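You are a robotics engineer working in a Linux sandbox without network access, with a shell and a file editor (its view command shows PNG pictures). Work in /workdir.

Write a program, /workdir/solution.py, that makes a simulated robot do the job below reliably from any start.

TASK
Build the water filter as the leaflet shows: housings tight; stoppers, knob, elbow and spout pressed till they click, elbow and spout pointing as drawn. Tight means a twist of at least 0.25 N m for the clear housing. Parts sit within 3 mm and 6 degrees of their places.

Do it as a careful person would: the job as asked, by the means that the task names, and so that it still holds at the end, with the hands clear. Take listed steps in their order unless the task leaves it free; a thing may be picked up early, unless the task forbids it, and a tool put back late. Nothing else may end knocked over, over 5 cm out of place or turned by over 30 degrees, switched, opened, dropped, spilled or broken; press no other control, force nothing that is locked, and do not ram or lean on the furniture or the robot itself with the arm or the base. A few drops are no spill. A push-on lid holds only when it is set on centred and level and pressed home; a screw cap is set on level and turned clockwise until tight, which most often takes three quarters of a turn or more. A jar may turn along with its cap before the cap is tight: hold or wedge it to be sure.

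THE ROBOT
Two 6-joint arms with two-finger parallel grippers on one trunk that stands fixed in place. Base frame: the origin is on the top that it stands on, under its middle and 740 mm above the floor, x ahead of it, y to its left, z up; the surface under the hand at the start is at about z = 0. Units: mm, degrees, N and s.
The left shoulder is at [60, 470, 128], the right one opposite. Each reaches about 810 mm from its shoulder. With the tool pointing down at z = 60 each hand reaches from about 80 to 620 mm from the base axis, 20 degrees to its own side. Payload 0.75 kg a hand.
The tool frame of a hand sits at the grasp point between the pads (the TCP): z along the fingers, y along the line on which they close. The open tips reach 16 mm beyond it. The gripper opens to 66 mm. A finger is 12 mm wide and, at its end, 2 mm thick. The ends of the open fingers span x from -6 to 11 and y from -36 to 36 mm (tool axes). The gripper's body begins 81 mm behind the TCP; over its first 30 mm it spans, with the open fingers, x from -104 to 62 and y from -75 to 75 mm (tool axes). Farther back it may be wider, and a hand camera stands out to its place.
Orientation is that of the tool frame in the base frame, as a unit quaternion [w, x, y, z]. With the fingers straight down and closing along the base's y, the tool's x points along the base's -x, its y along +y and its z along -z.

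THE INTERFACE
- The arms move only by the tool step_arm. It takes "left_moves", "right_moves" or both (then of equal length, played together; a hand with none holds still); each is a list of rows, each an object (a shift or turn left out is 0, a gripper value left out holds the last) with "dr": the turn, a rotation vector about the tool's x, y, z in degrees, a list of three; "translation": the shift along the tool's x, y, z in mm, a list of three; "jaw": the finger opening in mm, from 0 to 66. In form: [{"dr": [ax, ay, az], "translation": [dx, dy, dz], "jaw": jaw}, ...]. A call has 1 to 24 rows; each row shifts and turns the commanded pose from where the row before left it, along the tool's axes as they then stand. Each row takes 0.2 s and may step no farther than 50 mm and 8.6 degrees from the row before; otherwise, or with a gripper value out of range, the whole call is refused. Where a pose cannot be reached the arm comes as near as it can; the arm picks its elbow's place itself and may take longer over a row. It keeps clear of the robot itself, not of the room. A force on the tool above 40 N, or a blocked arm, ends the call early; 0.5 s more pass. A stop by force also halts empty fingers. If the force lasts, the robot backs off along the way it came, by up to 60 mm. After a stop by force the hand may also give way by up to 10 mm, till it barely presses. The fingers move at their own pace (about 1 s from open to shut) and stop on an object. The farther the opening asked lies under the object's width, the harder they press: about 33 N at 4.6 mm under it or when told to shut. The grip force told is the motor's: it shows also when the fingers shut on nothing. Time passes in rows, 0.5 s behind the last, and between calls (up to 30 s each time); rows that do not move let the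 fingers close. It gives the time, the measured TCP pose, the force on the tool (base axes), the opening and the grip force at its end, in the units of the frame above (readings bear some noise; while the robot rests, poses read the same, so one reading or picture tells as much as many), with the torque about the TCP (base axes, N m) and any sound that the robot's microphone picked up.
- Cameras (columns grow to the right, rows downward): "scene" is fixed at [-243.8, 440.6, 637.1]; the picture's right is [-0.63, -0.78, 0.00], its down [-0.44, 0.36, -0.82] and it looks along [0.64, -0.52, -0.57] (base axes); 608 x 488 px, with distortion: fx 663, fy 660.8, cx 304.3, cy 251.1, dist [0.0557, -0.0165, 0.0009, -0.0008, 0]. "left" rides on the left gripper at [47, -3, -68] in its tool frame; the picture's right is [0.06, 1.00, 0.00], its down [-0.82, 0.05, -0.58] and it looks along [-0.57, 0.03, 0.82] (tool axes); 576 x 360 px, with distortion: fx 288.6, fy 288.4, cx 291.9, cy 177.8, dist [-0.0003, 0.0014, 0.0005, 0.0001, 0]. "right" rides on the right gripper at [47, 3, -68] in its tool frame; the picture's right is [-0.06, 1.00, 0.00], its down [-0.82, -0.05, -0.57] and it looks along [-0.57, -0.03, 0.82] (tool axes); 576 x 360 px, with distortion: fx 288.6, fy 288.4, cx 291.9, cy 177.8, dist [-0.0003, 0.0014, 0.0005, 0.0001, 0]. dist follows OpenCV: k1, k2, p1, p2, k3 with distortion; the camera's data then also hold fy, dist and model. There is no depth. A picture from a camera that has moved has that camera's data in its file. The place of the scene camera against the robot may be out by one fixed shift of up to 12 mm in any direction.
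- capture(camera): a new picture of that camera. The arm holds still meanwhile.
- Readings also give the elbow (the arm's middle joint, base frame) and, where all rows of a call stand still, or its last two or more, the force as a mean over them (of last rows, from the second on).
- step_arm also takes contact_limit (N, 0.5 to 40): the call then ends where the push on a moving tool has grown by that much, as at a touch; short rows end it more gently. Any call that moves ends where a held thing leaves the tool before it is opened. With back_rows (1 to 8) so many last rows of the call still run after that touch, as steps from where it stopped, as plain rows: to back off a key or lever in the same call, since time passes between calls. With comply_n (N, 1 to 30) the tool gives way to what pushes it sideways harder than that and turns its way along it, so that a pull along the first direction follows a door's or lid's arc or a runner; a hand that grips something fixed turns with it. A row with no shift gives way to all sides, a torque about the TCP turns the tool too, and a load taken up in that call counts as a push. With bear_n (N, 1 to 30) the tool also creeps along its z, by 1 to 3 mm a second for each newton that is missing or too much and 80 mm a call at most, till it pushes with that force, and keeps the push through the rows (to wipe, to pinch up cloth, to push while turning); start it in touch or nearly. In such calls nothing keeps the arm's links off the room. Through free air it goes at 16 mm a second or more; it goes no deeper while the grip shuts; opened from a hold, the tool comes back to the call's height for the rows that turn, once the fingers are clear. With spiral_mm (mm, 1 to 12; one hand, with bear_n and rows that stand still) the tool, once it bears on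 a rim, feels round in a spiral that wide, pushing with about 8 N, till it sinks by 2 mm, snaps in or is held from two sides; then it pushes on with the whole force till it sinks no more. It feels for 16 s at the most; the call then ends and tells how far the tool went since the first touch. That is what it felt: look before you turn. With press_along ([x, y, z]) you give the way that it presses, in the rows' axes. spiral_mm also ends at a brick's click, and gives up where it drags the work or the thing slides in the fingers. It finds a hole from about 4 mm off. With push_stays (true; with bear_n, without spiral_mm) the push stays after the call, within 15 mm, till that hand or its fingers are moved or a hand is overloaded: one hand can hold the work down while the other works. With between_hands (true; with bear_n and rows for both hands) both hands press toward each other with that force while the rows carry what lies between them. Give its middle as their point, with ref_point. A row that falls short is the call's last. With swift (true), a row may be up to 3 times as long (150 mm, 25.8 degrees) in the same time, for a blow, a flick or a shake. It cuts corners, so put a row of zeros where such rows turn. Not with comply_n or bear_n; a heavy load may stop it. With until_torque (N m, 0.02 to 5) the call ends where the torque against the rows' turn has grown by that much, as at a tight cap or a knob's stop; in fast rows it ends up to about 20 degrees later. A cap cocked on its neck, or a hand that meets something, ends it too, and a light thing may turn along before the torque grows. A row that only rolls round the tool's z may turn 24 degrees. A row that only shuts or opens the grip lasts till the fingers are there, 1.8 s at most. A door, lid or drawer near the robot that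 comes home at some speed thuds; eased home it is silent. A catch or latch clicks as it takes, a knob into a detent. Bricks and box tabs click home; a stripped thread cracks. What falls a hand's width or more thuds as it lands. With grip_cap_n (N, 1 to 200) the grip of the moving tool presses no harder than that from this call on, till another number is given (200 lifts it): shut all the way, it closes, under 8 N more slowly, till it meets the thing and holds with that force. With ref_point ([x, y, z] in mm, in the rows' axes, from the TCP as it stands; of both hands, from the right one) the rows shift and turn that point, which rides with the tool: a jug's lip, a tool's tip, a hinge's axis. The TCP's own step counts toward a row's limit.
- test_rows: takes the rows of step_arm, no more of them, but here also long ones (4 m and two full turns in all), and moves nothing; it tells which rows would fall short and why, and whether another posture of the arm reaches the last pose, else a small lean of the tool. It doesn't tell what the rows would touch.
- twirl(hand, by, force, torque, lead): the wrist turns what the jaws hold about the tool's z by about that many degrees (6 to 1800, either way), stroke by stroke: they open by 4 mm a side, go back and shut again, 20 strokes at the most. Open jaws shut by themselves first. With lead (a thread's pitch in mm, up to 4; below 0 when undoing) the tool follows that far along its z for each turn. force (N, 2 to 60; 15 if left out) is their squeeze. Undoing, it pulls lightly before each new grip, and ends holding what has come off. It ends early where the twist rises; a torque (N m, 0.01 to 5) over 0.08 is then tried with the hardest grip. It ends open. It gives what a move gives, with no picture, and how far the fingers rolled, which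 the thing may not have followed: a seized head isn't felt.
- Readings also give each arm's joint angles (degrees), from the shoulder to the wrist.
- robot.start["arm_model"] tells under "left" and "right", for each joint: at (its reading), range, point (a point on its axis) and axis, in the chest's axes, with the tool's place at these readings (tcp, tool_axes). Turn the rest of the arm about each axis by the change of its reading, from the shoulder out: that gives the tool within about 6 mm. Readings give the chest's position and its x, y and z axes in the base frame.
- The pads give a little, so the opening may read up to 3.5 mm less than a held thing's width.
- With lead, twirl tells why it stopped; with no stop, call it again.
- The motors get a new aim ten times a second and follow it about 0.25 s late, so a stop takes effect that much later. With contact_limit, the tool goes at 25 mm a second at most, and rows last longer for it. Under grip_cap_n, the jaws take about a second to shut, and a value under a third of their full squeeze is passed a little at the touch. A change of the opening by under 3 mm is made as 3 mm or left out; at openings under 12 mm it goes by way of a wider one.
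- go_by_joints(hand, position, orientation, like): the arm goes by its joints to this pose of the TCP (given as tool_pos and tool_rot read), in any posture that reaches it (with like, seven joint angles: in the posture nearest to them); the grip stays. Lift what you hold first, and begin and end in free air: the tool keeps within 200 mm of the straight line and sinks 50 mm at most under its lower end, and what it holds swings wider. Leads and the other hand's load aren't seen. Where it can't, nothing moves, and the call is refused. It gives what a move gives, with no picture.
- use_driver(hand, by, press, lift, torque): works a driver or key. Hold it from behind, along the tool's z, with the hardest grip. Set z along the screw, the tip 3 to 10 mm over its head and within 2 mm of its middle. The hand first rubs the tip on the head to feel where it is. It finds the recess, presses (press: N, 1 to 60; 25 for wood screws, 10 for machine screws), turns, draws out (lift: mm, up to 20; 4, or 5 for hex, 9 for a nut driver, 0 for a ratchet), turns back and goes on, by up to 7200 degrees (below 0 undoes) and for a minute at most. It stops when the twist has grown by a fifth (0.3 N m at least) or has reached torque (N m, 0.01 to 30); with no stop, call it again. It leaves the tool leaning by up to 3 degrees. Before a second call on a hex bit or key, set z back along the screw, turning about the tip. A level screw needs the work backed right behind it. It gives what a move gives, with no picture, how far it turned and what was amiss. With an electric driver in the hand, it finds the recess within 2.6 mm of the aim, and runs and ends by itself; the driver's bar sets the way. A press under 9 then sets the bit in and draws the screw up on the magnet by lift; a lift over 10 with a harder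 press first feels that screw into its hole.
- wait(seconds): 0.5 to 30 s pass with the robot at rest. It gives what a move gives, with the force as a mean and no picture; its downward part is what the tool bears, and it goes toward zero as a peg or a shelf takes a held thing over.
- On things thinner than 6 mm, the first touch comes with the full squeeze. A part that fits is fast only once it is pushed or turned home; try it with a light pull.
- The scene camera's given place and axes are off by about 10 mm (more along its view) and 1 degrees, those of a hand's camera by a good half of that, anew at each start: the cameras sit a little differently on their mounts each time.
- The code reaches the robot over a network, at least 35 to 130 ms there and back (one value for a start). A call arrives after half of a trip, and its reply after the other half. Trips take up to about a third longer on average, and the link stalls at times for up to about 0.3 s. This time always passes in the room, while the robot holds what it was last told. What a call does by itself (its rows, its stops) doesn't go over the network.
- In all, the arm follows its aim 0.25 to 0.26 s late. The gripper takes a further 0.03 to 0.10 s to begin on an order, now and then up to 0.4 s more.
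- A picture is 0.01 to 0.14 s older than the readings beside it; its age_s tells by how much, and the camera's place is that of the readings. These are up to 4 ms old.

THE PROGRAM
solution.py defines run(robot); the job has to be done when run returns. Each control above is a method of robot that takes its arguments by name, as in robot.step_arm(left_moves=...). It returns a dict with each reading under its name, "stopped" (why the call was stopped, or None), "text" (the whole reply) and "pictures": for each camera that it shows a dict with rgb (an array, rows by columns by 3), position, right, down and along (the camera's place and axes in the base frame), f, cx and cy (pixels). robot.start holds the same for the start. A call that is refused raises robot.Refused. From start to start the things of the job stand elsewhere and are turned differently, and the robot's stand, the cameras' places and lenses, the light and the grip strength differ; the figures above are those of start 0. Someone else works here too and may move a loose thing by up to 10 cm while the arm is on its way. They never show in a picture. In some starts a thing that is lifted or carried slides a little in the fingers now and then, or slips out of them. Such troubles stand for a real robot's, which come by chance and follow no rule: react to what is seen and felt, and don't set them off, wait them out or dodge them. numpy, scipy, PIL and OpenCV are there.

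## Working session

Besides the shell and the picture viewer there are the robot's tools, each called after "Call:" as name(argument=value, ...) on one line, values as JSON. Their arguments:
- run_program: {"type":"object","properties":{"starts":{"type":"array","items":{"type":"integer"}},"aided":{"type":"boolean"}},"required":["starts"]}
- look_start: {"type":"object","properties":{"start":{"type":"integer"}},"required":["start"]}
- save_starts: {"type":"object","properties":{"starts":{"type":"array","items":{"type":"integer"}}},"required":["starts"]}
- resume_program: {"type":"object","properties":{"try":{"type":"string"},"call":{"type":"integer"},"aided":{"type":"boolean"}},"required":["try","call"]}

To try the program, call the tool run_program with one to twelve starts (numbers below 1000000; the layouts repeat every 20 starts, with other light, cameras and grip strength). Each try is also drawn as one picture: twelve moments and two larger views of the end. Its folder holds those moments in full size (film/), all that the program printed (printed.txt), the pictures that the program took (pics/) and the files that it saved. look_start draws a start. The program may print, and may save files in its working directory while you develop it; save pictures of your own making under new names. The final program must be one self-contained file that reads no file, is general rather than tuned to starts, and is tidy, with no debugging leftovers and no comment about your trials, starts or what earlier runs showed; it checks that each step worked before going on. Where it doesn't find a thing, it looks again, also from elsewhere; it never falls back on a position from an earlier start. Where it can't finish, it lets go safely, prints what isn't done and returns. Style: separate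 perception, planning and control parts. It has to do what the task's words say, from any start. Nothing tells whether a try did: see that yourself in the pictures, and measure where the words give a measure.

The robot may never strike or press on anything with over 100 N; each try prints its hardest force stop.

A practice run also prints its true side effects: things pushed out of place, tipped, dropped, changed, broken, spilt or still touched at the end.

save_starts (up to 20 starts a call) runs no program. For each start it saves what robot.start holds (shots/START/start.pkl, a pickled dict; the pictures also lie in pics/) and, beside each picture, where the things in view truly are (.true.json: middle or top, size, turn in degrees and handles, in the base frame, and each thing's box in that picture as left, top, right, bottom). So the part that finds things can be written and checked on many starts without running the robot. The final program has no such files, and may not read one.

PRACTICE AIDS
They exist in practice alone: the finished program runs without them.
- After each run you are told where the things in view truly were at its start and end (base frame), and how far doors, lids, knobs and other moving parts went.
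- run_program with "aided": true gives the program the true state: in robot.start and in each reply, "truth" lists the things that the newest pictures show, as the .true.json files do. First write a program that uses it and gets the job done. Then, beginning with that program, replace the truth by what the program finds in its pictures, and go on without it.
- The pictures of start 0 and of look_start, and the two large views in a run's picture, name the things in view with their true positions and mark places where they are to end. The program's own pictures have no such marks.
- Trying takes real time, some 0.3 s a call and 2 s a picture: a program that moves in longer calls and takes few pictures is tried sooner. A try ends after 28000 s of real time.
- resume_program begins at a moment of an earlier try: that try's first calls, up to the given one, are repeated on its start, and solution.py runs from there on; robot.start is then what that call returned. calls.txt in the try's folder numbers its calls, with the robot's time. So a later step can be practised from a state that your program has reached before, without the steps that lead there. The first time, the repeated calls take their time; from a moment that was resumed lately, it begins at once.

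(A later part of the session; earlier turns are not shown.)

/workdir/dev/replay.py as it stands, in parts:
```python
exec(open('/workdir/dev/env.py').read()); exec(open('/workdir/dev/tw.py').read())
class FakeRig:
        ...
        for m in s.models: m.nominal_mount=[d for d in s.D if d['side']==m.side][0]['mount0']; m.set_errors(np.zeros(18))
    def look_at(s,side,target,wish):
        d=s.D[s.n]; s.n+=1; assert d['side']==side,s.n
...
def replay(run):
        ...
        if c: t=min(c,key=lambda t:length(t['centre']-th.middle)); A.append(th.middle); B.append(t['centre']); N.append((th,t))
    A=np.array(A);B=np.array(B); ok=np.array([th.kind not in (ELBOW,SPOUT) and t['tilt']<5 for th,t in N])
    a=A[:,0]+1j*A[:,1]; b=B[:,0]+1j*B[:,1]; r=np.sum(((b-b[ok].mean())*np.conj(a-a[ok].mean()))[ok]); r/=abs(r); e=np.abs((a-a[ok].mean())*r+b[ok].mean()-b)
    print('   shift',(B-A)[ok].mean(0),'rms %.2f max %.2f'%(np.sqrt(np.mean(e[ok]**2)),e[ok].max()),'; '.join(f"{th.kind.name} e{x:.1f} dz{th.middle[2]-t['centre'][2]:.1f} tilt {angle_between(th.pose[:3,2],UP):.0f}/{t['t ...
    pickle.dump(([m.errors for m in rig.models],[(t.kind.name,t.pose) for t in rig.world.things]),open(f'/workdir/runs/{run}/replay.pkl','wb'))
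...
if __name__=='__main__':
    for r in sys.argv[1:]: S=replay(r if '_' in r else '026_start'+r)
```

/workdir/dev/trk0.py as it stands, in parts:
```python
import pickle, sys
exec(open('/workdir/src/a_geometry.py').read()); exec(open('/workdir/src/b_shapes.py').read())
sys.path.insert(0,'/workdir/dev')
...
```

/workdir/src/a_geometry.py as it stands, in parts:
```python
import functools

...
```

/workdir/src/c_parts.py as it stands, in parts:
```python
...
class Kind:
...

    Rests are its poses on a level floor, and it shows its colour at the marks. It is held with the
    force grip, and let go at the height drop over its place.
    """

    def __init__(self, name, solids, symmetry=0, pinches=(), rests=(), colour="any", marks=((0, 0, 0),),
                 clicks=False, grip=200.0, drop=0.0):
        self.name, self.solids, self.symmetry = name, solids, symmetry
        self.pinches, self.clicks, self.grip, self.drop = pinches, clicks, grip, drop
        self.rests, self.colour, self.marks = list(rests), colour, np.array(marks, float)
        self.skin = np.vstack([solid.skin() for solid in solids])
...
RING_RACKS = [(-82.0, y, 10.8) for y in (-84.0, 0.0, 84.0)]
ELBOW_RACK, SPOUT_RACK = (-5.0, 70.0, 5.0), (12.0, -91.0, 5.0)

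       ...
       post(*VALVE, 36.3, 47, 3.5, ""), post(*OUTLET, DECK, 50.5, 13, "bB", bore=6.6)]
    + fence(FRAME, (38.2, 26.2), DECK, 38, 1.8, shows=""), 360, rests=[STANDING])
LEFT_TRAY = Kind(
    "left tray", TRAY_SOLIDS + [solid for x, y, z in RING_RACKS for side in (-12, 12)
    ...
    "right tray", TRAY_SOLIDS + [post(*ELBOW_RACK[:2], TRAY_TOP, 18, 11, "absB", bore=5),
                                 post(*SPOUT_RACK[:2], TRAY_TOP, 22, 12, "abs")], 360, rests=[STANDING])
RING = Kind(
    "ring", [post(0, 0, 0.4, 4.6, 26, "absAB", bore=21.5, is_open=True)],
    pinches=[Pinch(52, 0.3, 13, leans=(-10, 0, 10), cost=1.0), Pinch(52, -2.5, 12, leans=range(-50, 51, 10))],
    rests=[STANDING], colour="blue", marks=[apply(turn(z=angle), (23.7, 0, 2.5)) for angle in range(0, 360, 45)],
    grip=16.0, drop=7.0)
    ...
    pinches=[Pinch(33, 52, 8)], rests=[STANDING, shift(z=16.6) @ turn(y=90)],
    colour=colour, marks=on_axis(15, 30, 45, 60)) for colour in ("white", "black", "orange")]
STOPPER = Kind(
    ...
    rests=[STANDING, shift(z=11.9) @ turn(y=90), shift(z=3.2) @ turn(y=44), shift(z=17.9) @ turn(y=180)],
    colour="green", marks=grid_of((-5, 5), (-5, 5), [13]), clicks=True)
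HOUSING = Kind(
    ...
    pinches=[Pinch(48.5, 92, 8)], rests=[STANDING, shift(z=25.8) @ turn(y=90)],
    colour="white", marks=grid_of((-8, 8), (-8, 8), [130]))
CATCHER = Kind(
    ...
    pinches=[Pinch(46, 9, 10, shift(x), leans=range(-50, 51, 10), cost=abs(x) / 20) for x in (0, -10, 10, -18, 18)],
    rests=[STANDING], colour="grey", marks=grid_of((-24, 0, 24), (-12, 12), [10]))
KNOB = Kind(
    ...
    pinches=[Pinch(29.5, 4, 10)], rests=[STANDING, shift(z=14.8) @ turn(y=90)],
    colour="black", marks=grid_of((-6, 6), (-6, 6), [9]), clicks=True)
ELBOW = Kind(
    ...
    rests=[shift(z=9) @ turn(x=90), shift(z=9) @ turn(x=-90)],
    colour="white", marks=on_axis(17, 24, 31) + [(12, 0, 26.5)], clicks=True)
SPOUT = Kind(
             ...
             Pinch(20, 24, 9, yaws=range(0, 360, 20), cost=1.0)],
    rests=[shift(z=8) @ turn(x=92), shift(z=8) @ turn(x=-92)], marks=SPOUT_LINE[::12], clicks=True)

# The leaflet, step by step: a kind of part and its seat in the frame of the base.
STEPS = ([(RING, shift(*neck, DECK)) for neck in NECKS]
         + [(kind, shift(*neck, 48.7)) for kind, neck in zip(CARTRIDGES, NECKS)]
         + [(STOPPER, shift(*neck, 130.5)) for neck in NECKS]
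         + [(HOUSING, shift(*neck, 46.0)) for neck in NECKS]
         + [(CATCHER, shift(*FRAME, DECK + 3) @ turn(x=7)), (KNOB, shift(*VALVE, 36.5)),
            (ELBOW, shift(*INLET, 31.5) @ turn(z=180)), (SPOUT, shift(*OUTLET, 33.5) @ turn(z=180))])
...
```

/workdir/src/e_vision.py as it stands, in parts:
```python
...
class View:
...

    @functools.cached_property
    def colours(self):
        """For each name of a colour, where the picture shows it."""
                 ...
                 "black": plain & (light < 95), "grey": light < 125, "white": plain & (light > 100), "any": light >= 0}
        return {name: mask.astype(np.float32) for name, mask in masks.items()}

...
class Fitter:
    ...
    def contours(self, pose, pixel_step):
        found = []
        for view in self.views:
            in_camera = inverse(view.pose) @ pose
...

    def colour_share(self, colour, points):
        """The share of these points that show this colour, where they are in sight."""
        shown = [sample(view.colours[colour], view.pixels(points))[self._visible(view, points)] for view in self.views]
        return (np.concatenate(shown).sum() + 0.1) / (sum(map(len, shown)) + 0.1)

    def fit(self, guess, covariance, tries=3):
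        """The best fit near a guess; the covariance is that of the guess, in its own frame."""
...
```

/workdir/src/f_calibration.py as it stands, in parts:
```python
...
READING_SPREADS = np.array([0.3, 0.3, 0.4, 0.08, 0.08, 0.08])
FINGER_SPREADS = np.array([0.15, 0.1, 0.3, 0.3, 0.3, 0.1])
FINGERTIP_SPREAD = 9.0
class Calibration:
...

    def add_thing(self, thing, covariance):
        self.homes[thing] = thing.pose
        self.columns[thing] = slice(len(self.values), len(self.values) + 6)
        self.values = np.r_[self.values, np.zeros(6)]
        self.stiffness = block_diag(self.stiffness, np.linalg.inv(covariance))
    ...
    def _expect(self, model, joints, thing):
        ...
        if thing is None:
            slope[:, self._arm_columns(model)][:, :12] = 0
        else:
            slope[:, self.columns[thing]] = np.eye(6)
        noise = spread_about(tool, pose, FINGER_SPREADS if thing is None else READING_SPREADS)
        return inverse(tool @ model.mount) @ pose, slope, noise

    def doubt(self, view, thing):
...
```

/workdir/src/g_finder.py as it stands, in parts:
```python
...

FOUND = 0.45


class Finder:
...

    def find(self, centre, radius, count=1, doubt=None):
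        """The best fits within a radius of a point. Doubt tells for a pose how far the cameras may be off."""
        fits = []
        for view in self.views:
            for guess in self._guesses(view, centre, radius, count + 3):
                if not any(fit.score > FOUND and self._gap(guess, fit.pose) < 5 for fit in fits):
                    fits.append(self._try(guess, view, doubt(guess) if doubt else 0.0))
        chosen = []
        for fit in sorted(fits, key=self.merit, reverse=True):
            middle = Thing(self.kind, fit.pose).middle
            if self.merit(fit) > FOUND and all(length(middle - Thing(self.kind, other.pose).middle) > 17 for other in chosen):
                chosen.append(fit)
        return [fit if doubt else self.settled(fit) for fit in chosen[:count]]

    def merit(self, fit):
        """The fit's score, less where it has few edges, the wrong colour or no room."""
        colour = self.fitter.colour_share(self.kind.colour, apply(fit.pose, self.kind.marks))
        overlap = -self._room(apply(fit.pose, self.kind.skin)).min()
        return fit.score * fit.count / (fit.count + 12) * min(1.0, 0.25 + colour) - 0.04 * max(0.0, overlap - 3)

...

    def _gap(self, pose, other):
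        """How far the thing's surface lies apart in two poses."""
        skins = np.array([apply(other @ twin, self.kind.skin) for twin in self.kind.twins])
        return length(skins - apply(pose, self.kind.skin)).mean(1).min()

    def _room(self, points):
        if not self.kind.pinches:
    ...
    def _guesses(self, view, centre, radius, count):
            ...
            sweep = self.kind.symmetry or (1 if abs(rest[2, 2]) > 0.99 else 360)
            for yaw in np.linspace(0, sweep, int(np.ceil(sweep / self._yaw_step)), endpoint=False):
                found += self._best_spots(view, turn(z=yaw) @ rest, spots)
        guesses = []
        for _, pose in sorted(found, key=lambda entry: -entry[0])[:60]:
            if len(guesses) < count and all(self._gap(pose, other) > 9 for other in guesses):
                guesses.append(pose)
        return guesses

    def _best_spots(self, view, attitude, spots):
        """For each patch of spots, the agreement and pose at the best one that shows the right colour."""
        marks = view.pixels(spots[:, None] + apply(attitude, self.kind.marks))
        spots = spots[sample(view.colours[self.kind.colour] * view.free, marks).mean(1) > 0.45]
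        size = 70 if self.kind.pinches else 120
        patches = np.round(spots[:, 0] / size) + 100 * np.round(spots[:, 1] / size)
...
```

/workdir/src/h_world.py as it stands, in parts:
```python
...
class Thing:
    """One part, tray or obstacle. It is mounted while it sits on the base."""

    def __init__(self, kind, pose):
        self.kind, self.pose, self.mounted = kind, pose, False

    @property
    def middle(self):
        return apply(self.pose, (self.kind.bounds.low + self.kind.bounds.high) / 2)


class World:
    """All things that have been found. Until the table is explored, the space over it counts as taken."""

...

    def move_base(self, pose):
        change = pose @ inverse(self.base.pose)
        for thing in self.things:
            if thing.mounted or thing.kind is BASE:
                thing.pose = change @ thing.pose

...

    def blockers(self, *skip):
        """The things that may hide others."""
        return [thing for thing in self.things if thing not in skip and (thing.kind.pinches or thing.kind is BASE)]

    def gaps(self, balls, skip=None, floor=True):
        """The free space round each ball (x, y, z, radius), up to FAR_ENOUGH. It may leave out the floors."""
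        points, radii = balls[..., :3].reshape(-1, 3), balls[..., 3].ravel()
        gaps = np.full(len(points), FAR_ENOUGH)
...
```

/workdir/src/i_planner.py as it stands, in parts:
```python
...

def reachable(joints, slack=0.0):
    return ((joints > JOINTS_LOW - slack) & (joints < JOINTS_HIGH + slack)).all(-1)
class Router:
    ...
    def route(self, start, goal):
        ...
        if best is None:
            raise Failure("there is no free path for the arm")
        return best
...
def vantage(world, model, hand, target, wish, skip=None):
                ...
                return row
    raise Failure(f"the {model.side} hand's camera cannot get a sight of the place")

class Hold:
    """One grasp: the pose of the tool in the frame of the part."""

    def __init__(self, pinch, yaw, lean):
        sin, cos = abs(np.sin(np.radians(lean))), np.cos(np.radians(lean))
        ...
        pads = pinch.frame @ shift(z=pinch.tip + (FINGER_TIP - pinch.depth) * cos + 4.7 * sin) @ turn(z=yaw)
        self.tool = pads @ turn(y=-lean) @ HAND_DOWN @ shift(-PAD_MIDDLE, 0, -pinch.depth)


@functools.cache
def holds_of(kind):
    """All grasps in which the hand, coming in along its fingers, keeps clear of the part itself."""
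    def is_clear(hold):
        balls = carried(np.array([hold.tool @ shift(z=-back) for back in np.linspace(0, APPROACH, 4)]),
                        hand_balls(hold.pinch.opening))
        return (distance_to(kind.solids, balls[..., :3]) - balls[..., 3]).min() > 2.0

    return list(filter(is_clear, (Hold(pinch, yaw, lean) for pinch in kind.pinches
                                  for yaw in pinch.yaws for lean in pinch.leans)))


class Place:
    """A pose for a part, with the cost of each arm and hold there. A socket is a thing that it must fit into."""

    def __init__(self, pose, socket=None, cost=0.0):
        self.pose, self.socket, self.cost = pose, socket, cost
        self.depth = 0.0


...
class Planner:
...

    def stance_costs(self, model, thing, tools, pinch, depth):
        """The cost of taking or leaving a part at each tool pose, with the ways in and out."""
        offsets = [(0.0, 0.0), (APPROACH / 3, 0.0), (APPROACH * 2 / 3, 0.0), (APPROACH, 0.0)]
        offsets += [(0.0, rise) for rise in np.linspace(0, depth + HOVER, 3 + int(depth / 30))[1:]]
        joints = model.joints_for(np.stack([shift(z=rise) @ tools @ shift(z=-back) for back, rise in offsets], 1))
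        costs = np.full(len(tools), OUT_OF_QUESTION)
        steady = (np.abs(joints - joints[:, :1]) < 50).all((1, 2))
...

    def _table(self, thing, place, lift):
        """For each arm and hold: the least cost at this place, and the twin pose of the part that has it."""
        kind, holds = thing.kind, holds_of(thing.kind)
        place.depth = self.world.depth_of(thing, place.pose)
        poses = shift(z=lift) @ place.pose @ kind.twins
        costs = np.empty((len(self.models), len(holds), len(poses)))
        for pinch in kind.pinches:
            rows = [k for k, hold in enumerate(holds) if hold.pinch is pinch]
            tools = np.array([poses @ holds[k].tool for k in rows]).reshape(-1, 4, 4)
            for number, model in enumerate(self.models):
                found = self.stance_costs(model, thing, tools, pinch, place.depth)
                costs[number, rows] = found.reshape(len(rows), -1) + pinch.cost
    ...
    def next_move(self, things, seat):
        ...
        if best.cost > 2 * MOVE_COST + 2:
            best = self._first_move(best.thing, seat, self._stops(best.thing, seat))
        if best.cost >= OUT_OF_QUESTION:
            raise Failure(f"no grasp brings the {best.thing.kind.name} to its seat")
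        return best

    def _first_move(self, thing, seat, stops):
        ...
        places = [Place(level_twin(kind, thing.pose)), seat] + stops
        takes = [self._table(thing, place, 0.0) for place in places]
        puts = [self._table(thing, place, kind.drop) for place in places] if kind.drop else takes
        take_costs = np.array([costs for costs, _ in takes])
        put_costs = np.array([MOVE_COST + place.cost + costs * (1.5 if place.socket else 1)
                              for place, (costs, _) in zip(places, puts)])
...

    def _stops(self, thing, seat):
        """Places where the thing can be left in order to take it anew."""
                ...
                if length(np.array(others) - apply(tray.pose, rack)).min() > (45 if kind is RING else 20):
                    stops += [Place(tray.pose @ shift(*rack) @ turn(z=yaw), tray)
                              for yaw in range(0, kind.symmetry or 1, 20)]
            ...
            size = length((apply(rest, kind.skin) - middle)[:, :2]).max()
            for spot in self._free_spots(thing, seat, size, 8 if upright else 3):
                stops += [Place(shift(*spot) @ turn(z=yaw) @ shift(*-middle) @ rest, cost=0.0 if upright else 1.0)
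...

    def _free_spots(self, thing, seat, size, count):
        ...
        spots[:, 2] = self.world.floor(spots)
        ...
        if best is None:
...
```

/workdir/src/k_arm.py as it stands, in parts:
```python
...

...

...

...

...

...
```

View /workdir/view/a.jpg

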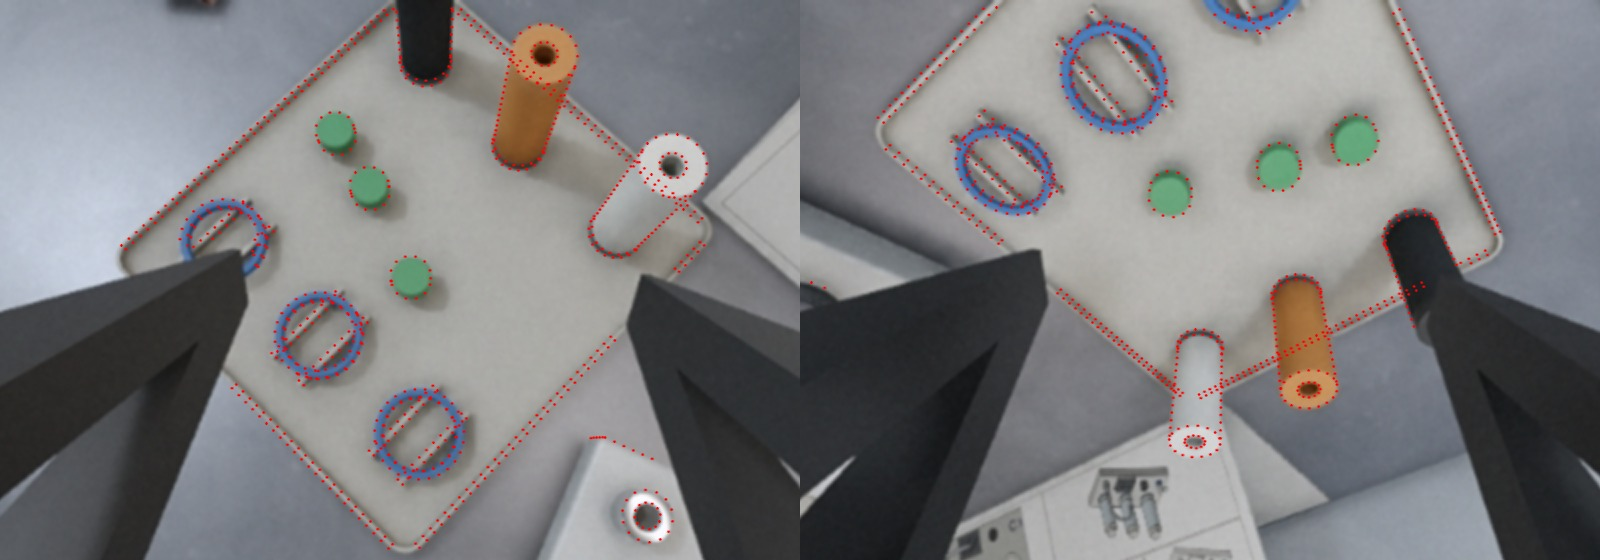

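```bash
cd /workdir && python3 - <<'E'
exec(open('/workdir/dev/sub.py').read())
sub('src/f_calibration.py','''    def add_thing(self, thing, covariance):
        self.homes[thing] = thing.pose''','''    def add_thing(self, thing, home, covariance):
        """Takes in a thing that is thought to be at home, within this covariance."""
        self.homes[thing] = home''','self.values = np.r_[self.values, np.zeros(6)]','self.values = np.r_[self.values, to_vector(inverse(home) @ thing.pose)]',
'''        noise = spread_about(tool, pose, FINGER_SPREADS if thing is None else READING_SPREADS)
''','',
'''[:, :12] = 0
        else:
            slope[:, self.columns[thing]] = np.eye(6)
''','''[:, :12] = 0
            noise = np.diag(FINGER_SPREADS ** 2)
        else:
            slope[:, self.columns[thing]] = np.eye(6)
            noise = spread_about(tool, pose, READING_SPREADS) + np.diag(SHAPE_SPREADS ** 2)
''','FINGER_SPREADS = ','SHAPE_SPREADS = np.array([0.2, 0.2, 0.5, 0.4, 0.4, 0.05])\nFINGER_SPREADS = ')
sub('src/m_scout.py','''        thing = self.world.add(kind, pose)
        flat = np.abs(pose - self.world.at_rest(kind, pose))[2].max() < 0.3 and pose[2, 2] > 0.9999
        self.calibration.add_thing(thing, spread_of(kind, pose, 50, *((0.1, 0.03) if flat else (5, 5)), 15))
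''','''        """Adds a thing. Those that stand on a floor tell the calibration what is level."""
        rest = self.world.at_rest(kind, pose)
        thing = self.world.add(kind, pose)
        if min(rest[2, 2], pose[2, 2]) > 0.997 and abs(rest[2, 3] - pose[2, 3]) < 9:
            self.calibration.add_thing(thing, rest, spread_of(kind, rest, 50, 1.0 if kind in TRAYS else 0.3, 0.03, 15))
        else:
            self.calibration.add_thing(thing, pose, spread_of(kind, pose, 10, 5, 4, 6))
''','''        fit = fitter.fit(thing.pose, 2 * self.calibration.doubt(view, thing), tries)
''','''        if wide:
            fit = fitter.fit(thing.pose, 2 * self.calibration.doubt(view, thing))
        else:
            fit = fitter.fit(thing.pose, spread_of(thing.kind, thing.pose, 1.5, 1.0, 0.7, 2), 0)
''','thing, tries=2)','thing, wide=False)','self._sight(view, thing, 0)','self._sight(view, thing)','self._sight(view, other)','self._sight(view, other, wide=True)')
E
cat > /tmp/t.py <<'E'
__name__='x'; exec(open('/workdir/dev/replay.py').read())
CONTENTS[RIGHT_TRAY]=[HOUSING,CATCHER,KNOB]
for s in sys.argv[1:]: replay('026_start'+s)
E
(python3 /tmp/t.py 100 102 103 105 > /tmp/o1 &  python3 /tmp/t.py 109 110 117 118 > /tmp/o2; wait); cat /tmp/o1 /tmp/o2 | sed 's/ [0-9]*s |/ |/g'
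cat >> dev/env.py <<'E'
def replayed(run):
    E,TH=pickle.load(open(f'/workdir/runs/{run}/replay.pkl','rb')); W=World()
    for n,p in TH:
        if KINDS[n].rests: W.add(KINDS[n],p)
    W.mark_explored(); return W,[mkview(d,E[d['side']=='right']) for d in load_views(run)]
E
python3 - <<'E'
exec(open('/workdir/dev/env.py').read())
ims=[]
for s in (100,102,103,105,109,110,117,118):
    W,V=replayed(f'026_start{s}'); T=[t for v in V for t in v.truth]; g=lambda n:np.array([t for t in T if n in t['name']][0]['centre'])
    c=g('elbow')+W.all(KNOB)[0].middle-g('knob'); tr=W.all(RIGHT_TRAY)[0]
    ims+=[crop(V[n],[(tr.kind.solids[-2:],tr.pose)],c,90,170,4) for n in (16,17,18,19)]
save(ims,8)
E
```

```text
026_start100 39s base [0.88] | left tr [0.69] | white c [0.76] | black c [0.79] | orange  [0.82] | ring [0.82, 0.77, 0.79] | stopper [0.79, 0.79, 0.71] | base [0.82] | right t [0.63] | housing [0.61, 0.59, 0.57] | drip ca [0.74] | knob [0.66] 2s
   shift [0.54 1.28 0.08] rms 0.83 max 1.87 stopper e1.9 dz1.4 tilt 44/0
026_start102 40s base [0.82] | left tr [0.64] | white c [0.6] | black c [0.78] | orange  [0.79] | ring [0.8, 0.74, 0.73] | stopper [0.75, 0.75, 0.53] | base [0.85] | right t [0.64] | housing [0.56, 0.52, 0.54] | drip ca [0.64] | knob [0.7] 2s
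   shift [-2.98 -0.85 -0.  ] rms 1.44 max 2.93 stopper e2.1 dz1.2 tilt 43/0; stopper e2.9 dz0.9 tilt 35/0; stopper e2.2 dz-3.1 tilt 0/90; housing e1.5 dz-0.0 tilt 0/0; housing e2.4 dz0.0 tilt 0/0; drip catcher e1.6 dz0.1 tilt 0/0
026_start103 36s base [0.87] | left tr [0.65] | white c [0.73] | black c [0.71] | orange  [0.84] | ring [0.81, 0.8, 0.78] | stopper [0.81, 0.77, 0.7] | base [0.82] | right t [0.68] | housing [0.59, 0.55, 0.51] | drip ca [0.58] | knob [0.55] 1s
   shift [-2.17  2.01  0.01] rms 1.16 max 1.75 stopper e1.4 dz0.9 tilt 44/0; stopper e1.8 dz1.3 tilt 42/0; drip catcher e1.6 dz0.1 tilt 0/0
026_start105 35s base [0.85] | left tr [0.66] | white c [0.57] | black c [0.79] | orange  [0.8] | ring [0.8, 0.77, 0.73] | stopper [0.78, 0.74, 0.44] | base [0.86] | right t [0.54] | housing [0.58, 0.52, 0.52] | drip ca [0.75] | knob [0.48] 2s
   shift [ 1.49  7.78 -0.19] rms 32.57 max 117.28 base e7.9 dz0.6 tilt 0/0 yaw -180; white cartridge e9.4 dz-0.2 tilt 0/0; black cartridge e9.6 dz-0.3 tilt 0/0; orange cartridge e9.5 dz-0.3 tilt 0/0; ring e8.1 dz-0.8 tilt 0/0; ring e8.0 dz-0.7 tilt 0/0; ring e8.1 dz-0.9 tilt 0/0; stopper e8.8 dz-0.0 tilt 0/0; stopper e11.3 dz0.5 tilt 43/0; stopper e5.7 dz-3.1 tilt 0/90; housing e9.6 dz0.0 tilt 0/0; housing e10.5 dz-0.1 tilt 0/0; housing e9.3 dz0.0 tilt 0/0; drip catcher e8.7 dz0.1 tilt 0/0; knob e117.3 dz4.7 tilt 87/0
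026_start109 39s base [0.84] | left tr [0.6] | white c [0.76] | black c [0.8] | orange  [0.83] | ring [0.8, 0.77, 0.75] | stopper [0.7, 0.67, 0.45] | base [0.86] | right t [0.61] | housing [0.57, 0.55, 0.54] | drip ca [0.64] | knob [0.79] 2s
   shift [ 0.56 -0.52  0.07] rms 1.04 max 1.79 stopper e1.8 dz0.7 tilt 44/0; stopper e1.4 dz1.0 tilt 21/0; stopper e2.6 dz-0.4 tilt 43/45
026_start110 51s base [0.88] | left tr [0.69] | white c [0.72] | black c [0.8] | orange  [0.8] | ring [0.79, 0.81, 0.79] | stopper [0.79, 0.77, 0.72] | base [0.77] | right t [0.59] | housing [0.56, 0.54, 0.5] | drip ca [] | drip ca [] | knob [0.63] 1s
   shift [1.94 0.05 0.13] rms 1.24 max 2.30 stopper e2.3 dz0.8 tilt 43/0; housing e2.1 dz-0.1 tilt 0/0; housing e1.7 dz-0.1 tilt 0/0
026_start117 34s base [0.81] | left tr [0.62] | white c [0.63] | black c [0.68] | orange  [0.75] | ring [0.76, 0.73, 0.72] | stopper [0.76, 0.73, 0.69] | base [0.81] | right t [0.52] | housing [0.59, 0.55, 0.47] | drip ca [0.65] | knob [0.59] 1s
   shift [ 1.75 -0.16 -0.01] rms 1.32 max 2.17 stopper e2.2 dz1.3 tilt 44/0; stopper e1.2 dz0.3 tilt 43/0; stopper e1.9 dz1.2 tilt 43/0; housing e1.8 dz-0.0 tilt 0/0
026_start118 46s base [0.85] | left tr [0.62] | white c [0.69] | black c [0.8] | orange  [0.81] | ring [0.76, 0.76, 0.69] | stopper [0.74, 0.69] | stopper [0.72] | base [0.91] | right t [0.64] | housing [0.61, 0.59, 0.56] | drip ca [0.71] | knob [0.74] 2s
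   shift [-3.84 -1.55 -0.13] rms 1.23 max 2.49 stopper e2.2 dz1.0 tilt 44/0; stopper e2.5 dz1.3 tilt 43/0; stopper e1.7 dz2.2 tilt 44/0
```

View /workdir/view/a.jpg

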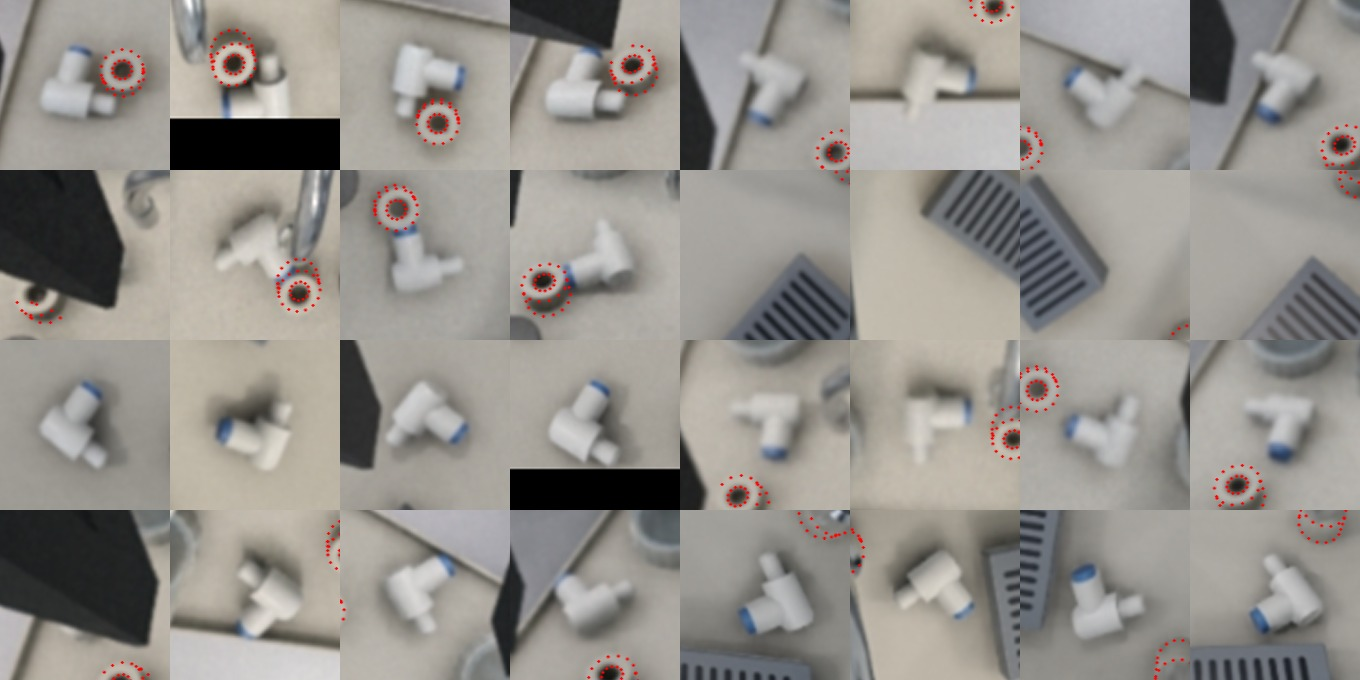

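```bash
cd /workdir
python3 - <<'E'
exec(open('/workdir/dev/sub.py').read())
sub('src/c_parts.py','''and it shows its colour at the marks. It is held with the
    force grip''','''and marks are the points where it shows each colour. It is held
    with the force grip''','''rests=(), colour="any", marks=((0, 0, 0),),
                 clicks''','''rests=(), marks=None, clicks''',
'self.rests, self.colour, self.marks = list(rests), colour, np.array(marks, float)','self.rests, self.marks = list(rests), marks or {"any": on_axis(0)}',
'colour="blue", marks=[apply(turn(z=angle), (23.7, 0, 2.5)) for angle in range(0, 360, 45)],','marks={"blue": [apply(turn(z=angle), (23.7, 0, 2.5)) for angle in range(0, 360, 45)]},',
'colour=colour, marks=on_axis(15, 30, 45, 60))','marks={colour: on_axis(15, 30, 45, 60)})',
'colour="green", marks=grid_of((-5, 5), (-5, 5), [13])','marks={"green": grid_of((-5, 5), (-5, 5), [13])}',
'colour="white", marks=grid_of((-8, 8), (-8, 8), [130])','marks={"white": grid_of((-8, 8), (-8, 8), [130])}',
'colour="grey", marks=grid_of((-24, 0, 24), (-12, 12), [10])','marks={"grey": grid_of((-24, 0, 24), (-12, 12), [10])}',
'colour="black", marks=grid_of((-6, 6), (-6, 6), [9])','marks={"grey": grid_of((-6, 6), (-6, 6), [9])}',
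'colour="white", marks=on_axis(17, 24, 31) + [(12, 0, 26.5)]','marks={"blue": [(24.5, 0, 26.5)], "white": on_axis(17, 24, 31) + [(12, 0, 26.5)]}',
'marks=SPOUT_LINE[::12]','marks={"any": SPOUT_LINE[::12]}')
sub('src/e_vision.py','''        return {name: mask.astype(np.float32) for name, mask in masks.items()}''','''        masks = {name: mask.astype(np.float32) for name, mask in masks.items()}
        return {**masks, "blue": cv2.dilate(masks["blue"], np.ones((7, 7)))}''',
'''    def colour_share(self, colour, points):
        """The share of these points that show this colour, where they are in sight."""
        shown = [sample(view.colours[colour], view.pixels(points))[self._visible(view, points)] for view in self.views]
        return (np.concatenate(shown).sum() + 0.1) / (sum(map(len, shown)) + 0.1)
''','''    def colour_share(self, colour, points):
        """The share of these points that show this colour, where they are in sight."""
        shown = np.concatenate([sample(view.colours[colour], view.pixels(points))[self._visible(view, points)]
                                for view in self.views])
        return (shown.sum() + 0.1) / (len(shown) + 0.1)
''')
sub('src/g_finder.py','''        colour = self.fitter.colour_share(self.kind.colour, apply(fit.pose, self.kind.marks))
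''','''        colour = min(self.fitter.colour_share(name, apply(fit.pose, marks)) for name, marks in self.kind.marks.items())
''','min(1.0, 0.25 + colour)','min(1.0, 0.4 + colour)',
'''        marks = view.pixels(spots[:, None] + apply(attitude, self.kind.marks))
        spots = spots[sample(view.colours[self.kind.colour] * view.free, marks).mean(1) > 0.45]
''','''        for colour, marks in self.kind.marks.items():
            if len(spots):
                spots = spots[sample(masks[colour], view.pixels(spots[:, None] + apply(attitude, marks))).mean(1) > 0.45]
''','def _best_spots(self, view, attitude, spots)','def _best_spots(self, view, masks, attitude, spots)',
'self._best_spots(view, turn','self._best_spots(view, masks, turn',
'''        found = []
        for rest in''','''        unclaimed, found = self._unclaimed(view), []
        masks = {colour: view.colours[colour] * unclaimed for colour in self.kind.marks}
        for rest in''',
'''    def _best_spots(''','''    def _unclaimed(self, view):
        """Where a part could show in the view: near edges, and not on the parts that are known."""
        mask = view.free.astype(np.float32)
        if self.kind.pinches:
            mask *= cv2.dilate(length(view.edge_field(2.0, False)), np.ones((7 if self.kind is SPOUT else 45,) * 2)) > 0.2
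            for thing in self.fitter.blockers:
                corners = apply(inverse(view.pose) @ thing.pose, thing.kind.skin)
                if thing.kind not in (BASE, SPOUT) and corners[:, 2].min() > 20:
                    cv2.fillConvexPoly(mask, cv2.convexHull(view.project(corners).astype(np.int32)), 0)
        return mask

    def _best_spots(''',
'''        fits = []
        for view in self.views:
            for guess in self._guesses(view, centre, radius, count + 3):
                if not any(fit.score > FOUND and self._gap(guess, fit.pose) < 5 for fit in fits):
                    fits.append(self._try(guess, view, doubt(guess) if doubt else 0.0))
        chosen = []
        for fit in sorted(fits, key=self.merit, reverse=True):
            middle = Thing(self.kind, fit.pose).middle
            if self.merit(fit) > FOUND and all(length(middle - Thing(self.kind, other.pose).middle) > 17 for other in chosen):
                chosen.append(fit)
        return [fit if doubt else self.settled(fit) for fit in chosen[:count]]
''','''        fits = []
        for view in self.views:
            for guess in self._guesses(view, centre, radius, count + 2):
                if not any(fit.score > FOUND and self._gap(guess, fit.pose) < 4 for fit in fits):
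                    fit = self._try(guess, view, doubt(guess) if doubt else 0.0)
                    fits.append(self.settled(fit) if fit.score > 0.7 * FOUND and not doubt else fit)
        chosen = []
        for fit in sorted(fits, key=lambda fit: -self.merit(fit) - 0.06 * is_upright(fit.pose)):
            middles = np.array([Thing(self.kind, other.pose).middle for other in [fit] + chosen])
            if self.merit(fit) > least and (length(middles[1:] - middles[0]) > 17).all():
                chosen.append(fit)
        return chosen[:count]
''','count=1, doubt=None):','count=1, least=FOUND, doubt=None):',
'''            for yaw in np.linspace(0, sweep, int(np.ceil(sweep / self._yaw_step)), endpoint=False):
                found += self._best_spots(view, masks, turn(z=yaw) @ rest, spots)
        guesses = []
        for _, pose in sorted(found, key=lambda entry: -entry[0])[:60]:
            if len(guesses) < count and all(self._gap(pose, other) > 9 for other in guesses):
                guesses.append(pose)
        return guesses
''','''            yaws = np.linspace(0, sweep, int(np.ceil(sweep / self._yaw_step)), endpoint=False)
            entries = [entry for yaw in yaws for entry in self._best_spots(view, masks, turn(z=yaw) @ rest, spots)]
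            best = []
            for agreement, pose in sorted(entries, key=lambda entry: -entry[0])[:40]:
                if len(best) < count and all(self._gap(pose, other) > 9 for _, other in best):
                    best.append((agreement, pose))
            found += best
        least = 0.55 * max((agreement for agreement, _ in found), default=0.0)
        return [pose for agreement, pose in found if agreement > least]
''','''@functools.cache
def sparse''','''def is_upright(pose):
    return pose[2, 2] > 0.997


@functools.cache
def sparse''')
sub('src/m_scout.py','min(rest[2, 2], pose[2, 2]) > 0.997 and','is_upright(rest) and is_upright(pose) and')
sub('dev/replay.py',"and t['tilt']<5 for","and t['tilt']<5 and length(t['centre']-th.middle)<30 for","x>1.5 or th.pose[2,2]<.9999","x>2.5 or th.pose[2,2]<.9999")
E
cat > dev/rp.sh <<'E'
cd /workdir; (python3 dev/replay.py 100 102 103 105 > /tmp/o1 2>&1 &  python3 dev/replay.py 109 110 117 118 > /tmp/o2 2>&1; wait); cat /tmp/o1 /tmp/o2 | sed 's/ [0-4]s |/ |/g; s/base .*ring \[[^]]*\]//'
E
bash dev/rp.sh
```

```text
026_start100 67s  | stopper [0.79, 0.79, 0.79] 5s | base [0.82] | right t [0.61] | housing [0.63, 0.62, 0.58] 7s | drip ca [0.73] | knob [0.71] | spout [0.61] 17s | elbow [0.57] 4s
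   shift [0.8  1.31 0.17] rms 0.71 max 1.24 spout e1.1 dz-1.0 tilt 3/4 yaw -0; elbow e1.5 dz0.6 tilt 90/90 yaw -1
026_start102 93s  | stopper [0.8, 0.8, 0.52] 5s | base [0.85] | right t [0.62] | housing [0.58, 0.56, 0.56] 9s | drip ca [0.62] | knob [0.76] | spout [0.47] 17s | elbow [] | elbow [0.45] 24s
   shift [-2.95 -1.22  0.16] rms 1.04 max 2.30 stopper e2.0 dz-3.1 tilt 0/90; elbow e1.2 dz-0.4 tilt 95/96 yaw -1
026_start103 65s  | stopper [0.81, 0.8, 0.76] 5s | base [0.82] | right t [0.67] | housing [0.59, 0.53, 0.5] 7s | drip ca [0.69] | knob [0.79] | spout [0.49] 18s | elbow [0.49] 3s
   shift [-1.64  1.95  0.16] rms 1.00 max 1.67 elbow e0.5 dz0.5 tilt 85/90 yaw 1
026_start105 141s  | stopper [0.81, 0.78] | stopper [0.77] 14s | base [0.86] | right t [0.59] | housing [0.57, 0.56, 0.53] 8s | drip ca [0.73] | knob [0.78] | spout [] 16s | spout [] 64s | elbow [0.45] 2s
   shift [-1.46 -0.36  0.09] rms 1.18 max 2.88 stopper e2.9 dz-0.1 tilt 0/0; knob e0.3 dz1.1 tilt 4/0; elbow e0.9 dz-0.2 tilt 3/0 yaw -0
026_start109 64s  | stopper [0.76, 0.76, 0.51] | base [0.86] | right t [0.6] | housing [0.58, 0.56, 0.54] 8s | drip ca [0.68] | knob [0.79] | spout [0.58] 16s | elbow [0.57] 3s
   shift [ 0.02 -1.32  0.19] rms 0.84 max 1.40 stopper e1.6 dz-0.2 tilt 0/45; elbow e1.8 dz0.8 tilt 90/90 yaw -1
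026_start110 87s  | stopper [0.82, 0.79, 0.77] 5s | base [0.77] | right t [0.59] | housing [0.56, 0.55, 0.55] 7s | drip ca [0.57] | knob [0.71] | spout [0.59] 18s | elbow [] | elbow [] 19s
   shift [ 2.05 -0.35  0.18] rms 1.02 max 1.78 
026_start117 62s  | stopper [0.79, 0.77, 0.75] | base [0.81] | right t [0.52] | housing [0.57, 0.53, 0.53] 7s | drip ca [0.71] | knob [0.74] | spout [0.55] 18s | elbow [0.46] 2s
   shift [ 1.81 -0.82  0.18] rms 1.01 max 2.02 spout e1.1 dz-0.8 tilt 3/4 yaw 0; elbow e0.8 dz1.2 tilt 93/90 yaw -1
026_start118 76s  | stopper [0.78, 0.77] | stopper [0.67] 11s | base [0.91] | right t [0.6] | housing [0.63, 0.59, 0.56] 8s | drip ca [0.74] | knob [0.76] | spout [0.52] 17s | elbow [0.59] 4s
   shift [-3.79 -1.3   0.17] rms 0.79 max 1.33 elbow e0.4 dz0.7 tilt 90/90 yaw -1
```

```bash
cd /workdir && python3 - <<'E'
exec(open('/workdir/dev/sub.py').read())
sub('src/c_parts.py','''    Rests are its poses on a level floor, and marks are the points where it shows each colour. It is held
    with the force grip, and let go at the height drop over its place.''','''    Rests are its poses on a level floor, marks are the points where it shows each colour, and clarity is the
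    share of its edges that a picture shows. It is held with the force grip and let go at the height drop.''',
'marks=None, clicks','marks=None, clarity=0.8,\n                 clicks',
'self.rests, self.marks = list(rests), marks or {"any": on_axis(0)}','self.rests, self.marks, self.clarity = list(rests), marks or {"any": on_axis(0)}, clarity',
'''    360, rests=[STANDING])
RIGHT''','''    360, rests=[STANDING], clarity=0.62)
RIGHT''','"abs")], 360, rests=[STANDING])','"abs")],\n    360, rests=[STANDING], clarity=0.62)',
'marks={colour: on_axis(15, 30, 45, 60)}) for colour in ("white", "black", "orange")]','marks={colour: on_axis(15, 30, 45, 60)}, clarity=clarity)\n    for colour, clarity in (("white", 0.64), ("black", 0.72), ("orange", 0.75))]',
'(-8, 8), [130])}','(-8, 8), [130])}, clarity=0.58','(-12, 12), [10])}','(-12, 12), [10])}, clarity=0.68',
'[(12, 0, 26.5)]}','[(12, 0, 26.5)]}, clarity=0.6','SPOUT_LINE[::12]}','SPOUT_LINE[::12]},\n    clarity=0.56',
'shift(*neck, 130.5)','shift(*neck, 131.3)','shift(*VALVE, 36.5)','shift(*VALVE, 37.0)','12.0, -91.0, 5.0','12.0, -91.0, 7.0')
s=open('/workdir/src/c_parts.py').read()
a=s.index('# The leaflet, step by step'); b=s.index('TRAYS = ')
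s=s[:a]+'''# The leaflet, step by step: kinds of parts and their seats in the frame of the base.
STEPS = [[(RING, shift(*neck, DECK)) for neck in NECKS],
         [(kind, shift(*neck, 48.7)) for kind, neck in zip(CARTRIDGES, NECKS)],
         [(STOPPER, shift(*neck, 131.3)) for neck in NECKS],
         [(HOUSING, shift(*neck, 46.0)) for neck in NECKS],
         [(CATCHER, shift(*FRAME, DECK)), (KNOB, shift(*VALVE, 37.0)), (ELBOW, shift(*INLET, 31.5) @ turn(z=180))],
         [(SPOUT, shift(*OUTLET, 33.5) @ turn(z=180))]]
PARTS = [kind for step in STEPS for kind, _ in step]
THREAD_PITCH, THREAD_LENGTH = 3.0, 9.3
'''+s[b:]
open('/workdir/src/c_parts.py','w').write(s)

sub('src/h_world.py','''It is mounted while it sits on the base."""''','''It is mounted once it sits on the base, and sure while its pose is trusted."""''',
'self.kind, self.pose, self.mounted = kind, pose, False','self.kind, self.pose, self.mounted, self.sure = kind, pose, False, True',
'''    def move_base(self, pose):
        change = pose @ inverse(self.base.pose)
        for thing in self.things:
            if thing.mounted or thing.kind is BASE:
''','''    def move(self, moved, pose):
        """Gives a thing a new pose. The base takes along what is mounted on it."""
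        change = pose @ inverse(moved.pose)
        for thing in self.things:
            if thing is moved or (thing.mounted and moved.kind is BASE):
''','''    def blockers(self, *skip):
        """The things that may hide others."""
        return [thing for thing in self.things if thing not in skip and (thing.kind.pinches or thing.kind is BASE)]
''','''    def blockers(self, *skip):
        """The things that may hide others."""
        return [thing for thing in self.all(BASE, *PARTS) if thing not in skip]

    def loose(self, *kinds):
        return [thing for thing in self.all(*kinds) if not thing.mounted]
''')

sub('src/g_finder.py','FOUND = 0.45\n','LIKELY, FOUND, SURE = 0.5, 0.66, 0.85\n',
'fit.score > FOUND and self._gap','quality(self.kind, fit) > FOUND and self._gap','fit.score > 0.7 * FOUND and','quality(self.kind, fit) > LIKELY and',
'return fit.score * fit.count / (fit.count + 12) * min(1.0, 0.4 + colour) - 0.04','return quality(self.kind, fit) * min(1.0, 0.4 + colour) - 0.05',
'''    def _gap(self, pose, other):
        """How far the thing's surface lies apart in two poses."""
        skins = np.array([apply(other @ twin, self.kind.skin) for twin in self.kind.twins])
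        return length(skins - apply(pose, self.kind.skin)).mean(1).min()

''','','self._gap(','apart(self.kind, ',
'least=FOUND, doubt=None):','least=FOUND, hints=(), doubt=None):',
'''        """The best fits within a radius of a point. Doubt tells for a pose how far the cameras may be off."""
        fits = []
''','''        """The best fits near a point or a hinted pose. Doubt tells for a pose how far the cameras may be off."""
        fits = [self.settled(track(self.fitter, self.kind, hint, 2.0)) for hint in hints]
''',
'''def is_upright(''','''def quality(kind, fit):
    """About 1 for a right fit, and less the fewer edges bear it out."""
    return fit.score * fit.count / (fit.count + 12) / kind.clarity


def nearest_twin(kind, pose, other):
    """Of the poses that look the same as this one, the one that is turned least from the other."""
    between = inverse(pose) @ other
    angle = heading((between[0, 0] + between[1, 1], between[1, 0] - between[0, 1]))
    return pose @ turn(z=round(angle / kind.symmetry) * kind.symmetry if kind.symmetry else angle)


def apart(kind, pose, other):
    """How far a thing's surface lies apart in two poses."""
    return length(apply(nearest_twin(kind, pose, other), kind.skin) - apply(other, kind.skin)).mean()


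def track(fitter, kind, pose, reach=1.0):
    """The fit of a part that should be close to a pose."""
    spreads = [(1.0, 0.5, 0.5, 2.0), reach * np.array([2.5, 1.5, 3.0, 6.0])]
    return fitter.fit_nearest(pose, [spread_of(kind, pose, *spread) for spread in spreads])


def track_socket(fitter, pose, seat):
    """The fit of a level thing that should be close to a pose, above all near the seat."""
    spreads = [(0.7, 0.7, 0.4, 0.1, 0.1, 0.2), (2.5, 2.5, 0.5, 0.1, 0.1, 0.8), (7, 7, 0.5, 0.1, 0.1, 2.5)]
    return fitter.fit_nearest(pose, [spread_about(shift(*seat[:3, 3]), pose, spread) for spread in spreads])


def track_in_hand(view):
    """The fit of the held part, which may have slid down or swung between the pads."""
    thing, in_hand = view.load
    pose, pads = view.tool @ in_hand, view.tool @ shift(PAD_MIDDLE, 0, 8)
    firm = spread_about(pads, pose, [0.7, 0.3, 0.7, 0.5, 0.7, 0.5]) + np.diag([0, 0, 0, 0, 0, 3.0 ** 2])
    slid = firm + spread_of(thing.kind, pose, 0, 6, 0, 0)
    swung = [slid + spread_about(pads, pose, [2.5, 0.3, 2.5, swing / 5, swing, swing / 5]) for swing in (7, 25)]
    return Fitter([view], thing.kind.solids, in_hand=True).fit_nearest(pose, [firm, slid, *swung])


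def is_upright(''')

sub('src/m_scout.py','''        missing = sum(step[0] is kind for step in STEPS) - len(self.world.all(kind))
        for fit in Finder(self.world, kind, views).find(centre, radius, missing) if missing else []:
            thing = self._enter(kind, fit.pose)
''','''        """Finds as many parts of this kind as are still missing."""
        missing = PARTS.count(kind) - len(self.world.all(kind))
        finder = Finder(self.world, kind, views)
        for fit in finder.find(centre, radius, missing, LIKELY if kind in SMALL_PARTS else FOUND) if missing else []:
            thing = self._enter(kind, fit.pose)
            thing.sure = kind not in SMALL_PARTS or (quality(kind, fit) > SURE and is_upright(fit.pose))
''','''        for side, kind, sense in (("left", LEFT_TRAY, 1), ("right", RIGHT_TRAY, -1)):
            first = len(self.views)
            self._circle(side, BASE, TABLE_MIDDLE, BASE_LOOKS)
            near = len(self.views)
            tray = self._circle(side, kind, TABLE_MIDDLE + (35, 320 * sense, 0), TRAY_LOOKS)
            for part in CONTENTS[kind]:
                self._gather(part, self.views[near:], tray.middle, 200)
                self._gather(part, self.views[first:], tray.middle, 300)
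        self._sight_all()
        self.world.mark_explored()
''','''        for side, kind, sense in (("left", LEFT_TRAY, 1), ("right", RIGHT_TRAY, -1)):
            self._circle(side, BASE, TABLE_MIDDLE, BASE_LOOKS)
            first = len(self.views)
            tray = self._circle(side, kind, TABLE_MIDDLE + (35, 320 * sense, 0), TRAY_LOOKS)
            for part in CONTENTS[kind]:
                self._gather(part, self.views[first:], tray.middle, 210)
        for tray in self.world.all(*TRAYS):
            self._complete(tray)
        self._sight_all()
        self.world.mark_explored()

    def _complete(self, tray):
        """Looks farther and farther from a tray for the parts that were not seen on it."""
        for centre in regions_round(tray.middle + 60 * unit(TABLE_MIDDLE - tray.middle)):
            missing = [kind for kind in CONTENTS[tray.kind] if len(self.world.all(kind)) < PARTS.count(kind)]
            if not missing:
                return
            views = self.rig.views_of(centre, SEARCH_DISTANCE)
            self.views += views
            for kind in missing:
                self._gather(kind, views, centre, SEARCH_RADIUS)
        raise Failure(f"a {missing[0].name} is not on the table")
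''','if fit.score > FOUND:\n            self.calibration.add_sighting(view, None','if fit.score > 0.45:\n            self.calibration.add_sighting(view, None',
'if fit.score > FOUND and fit.count','if fit.score > FOUND * thing.kind.clarity and fit.count',
'if length(thing.middle - view.pose[:3, 3]) < 560:','if thing.sure and length(thing.middle - view.pose[:3, 3]) < 560:',
'''

class Survey:''','''SMALL_PARTS = [STOPPER, ELBOW]
SEARCH_DISTANCE, SEARCH_RADIUS = 330.0, 200.0


def regions_round(point):
    """Middles of regions that cover the table, from this point outward."""
    middles = grid_of((130, 330, 530), range(-620, 621, 248), [20])
    return [np.r_[point[:2], 20.0], *middles[np.argsort(length(middles - point))]]


class Survey:''')
open('/workdir/src/m_scout.py','a').write('''

class Scout:
    """Looks for things that have been moved or have fallen."""

    def __init__(self, rig):
        self.rig, self.world = rig, rig.world

    def examine(self, thing, hints=()):
        """Takes a close look at where a thing should be, and tells whether it is there."""
        size = length(thing.kind.bounds.high - thing.kind.bounds.low)
        views = self.rig.views_of(thing.middle, 140 + 0.5 * size)
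        fits = Finder(self.world, thing.kind, views, thing).find(thing.middle, 30, hints=[thing.pose, *hints])
        thing.sure = bool(fits)
        if fits:
            self.world.move(thing, fits[0].pose)
        return thing.sure

    def search(self, thing):
        """Finds a lost thing: first near its last place, twice, as it may still be on the move, then all over."""
        last = thing.pose
        seats = [self.world.base.pose @ seat for step in STEPS for kind, seat in step if kind is thing.kind]
        regions = regions_round(thing.middle)
        for centre in regions[:1] + regions:
            views = self.rig.views_of(centre, SEARCH_DISTANCE)
            self._review(views, thing)
            finder = Finder(self.world, thing.kind, views, thing)
            for fit in finder.find(centre, SEARCH_RADIUS, 2, LIKELY, [last, *seats]):
                self.world.move(thing, fit.pose)
                if self.examine(thing):
                    return
            self.world.move(thing, last)
        raise GiveUp(f"the {thing.kind.name} is lost")

    def _review(self, views, sought):
        """Follows up the other things in these views that have been pushed aside."""
        for thing in self.world.loose(BASE, *TRAYS, *PARTS):
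            finder = Finder(self.world, thing.kind, views, thing)
            fit = finder.fitter.fit(thing.pose, spread_of(thing.kind, thing.pose, 0.5, 0.3, 0.2, 0.3), 0)
            if thing is not sought and fit.count > 50 and quality(thing.kind, fit) < LIKELY:
                for fit in finder.find(thing.middle, 110, hints=[thing.pose]):
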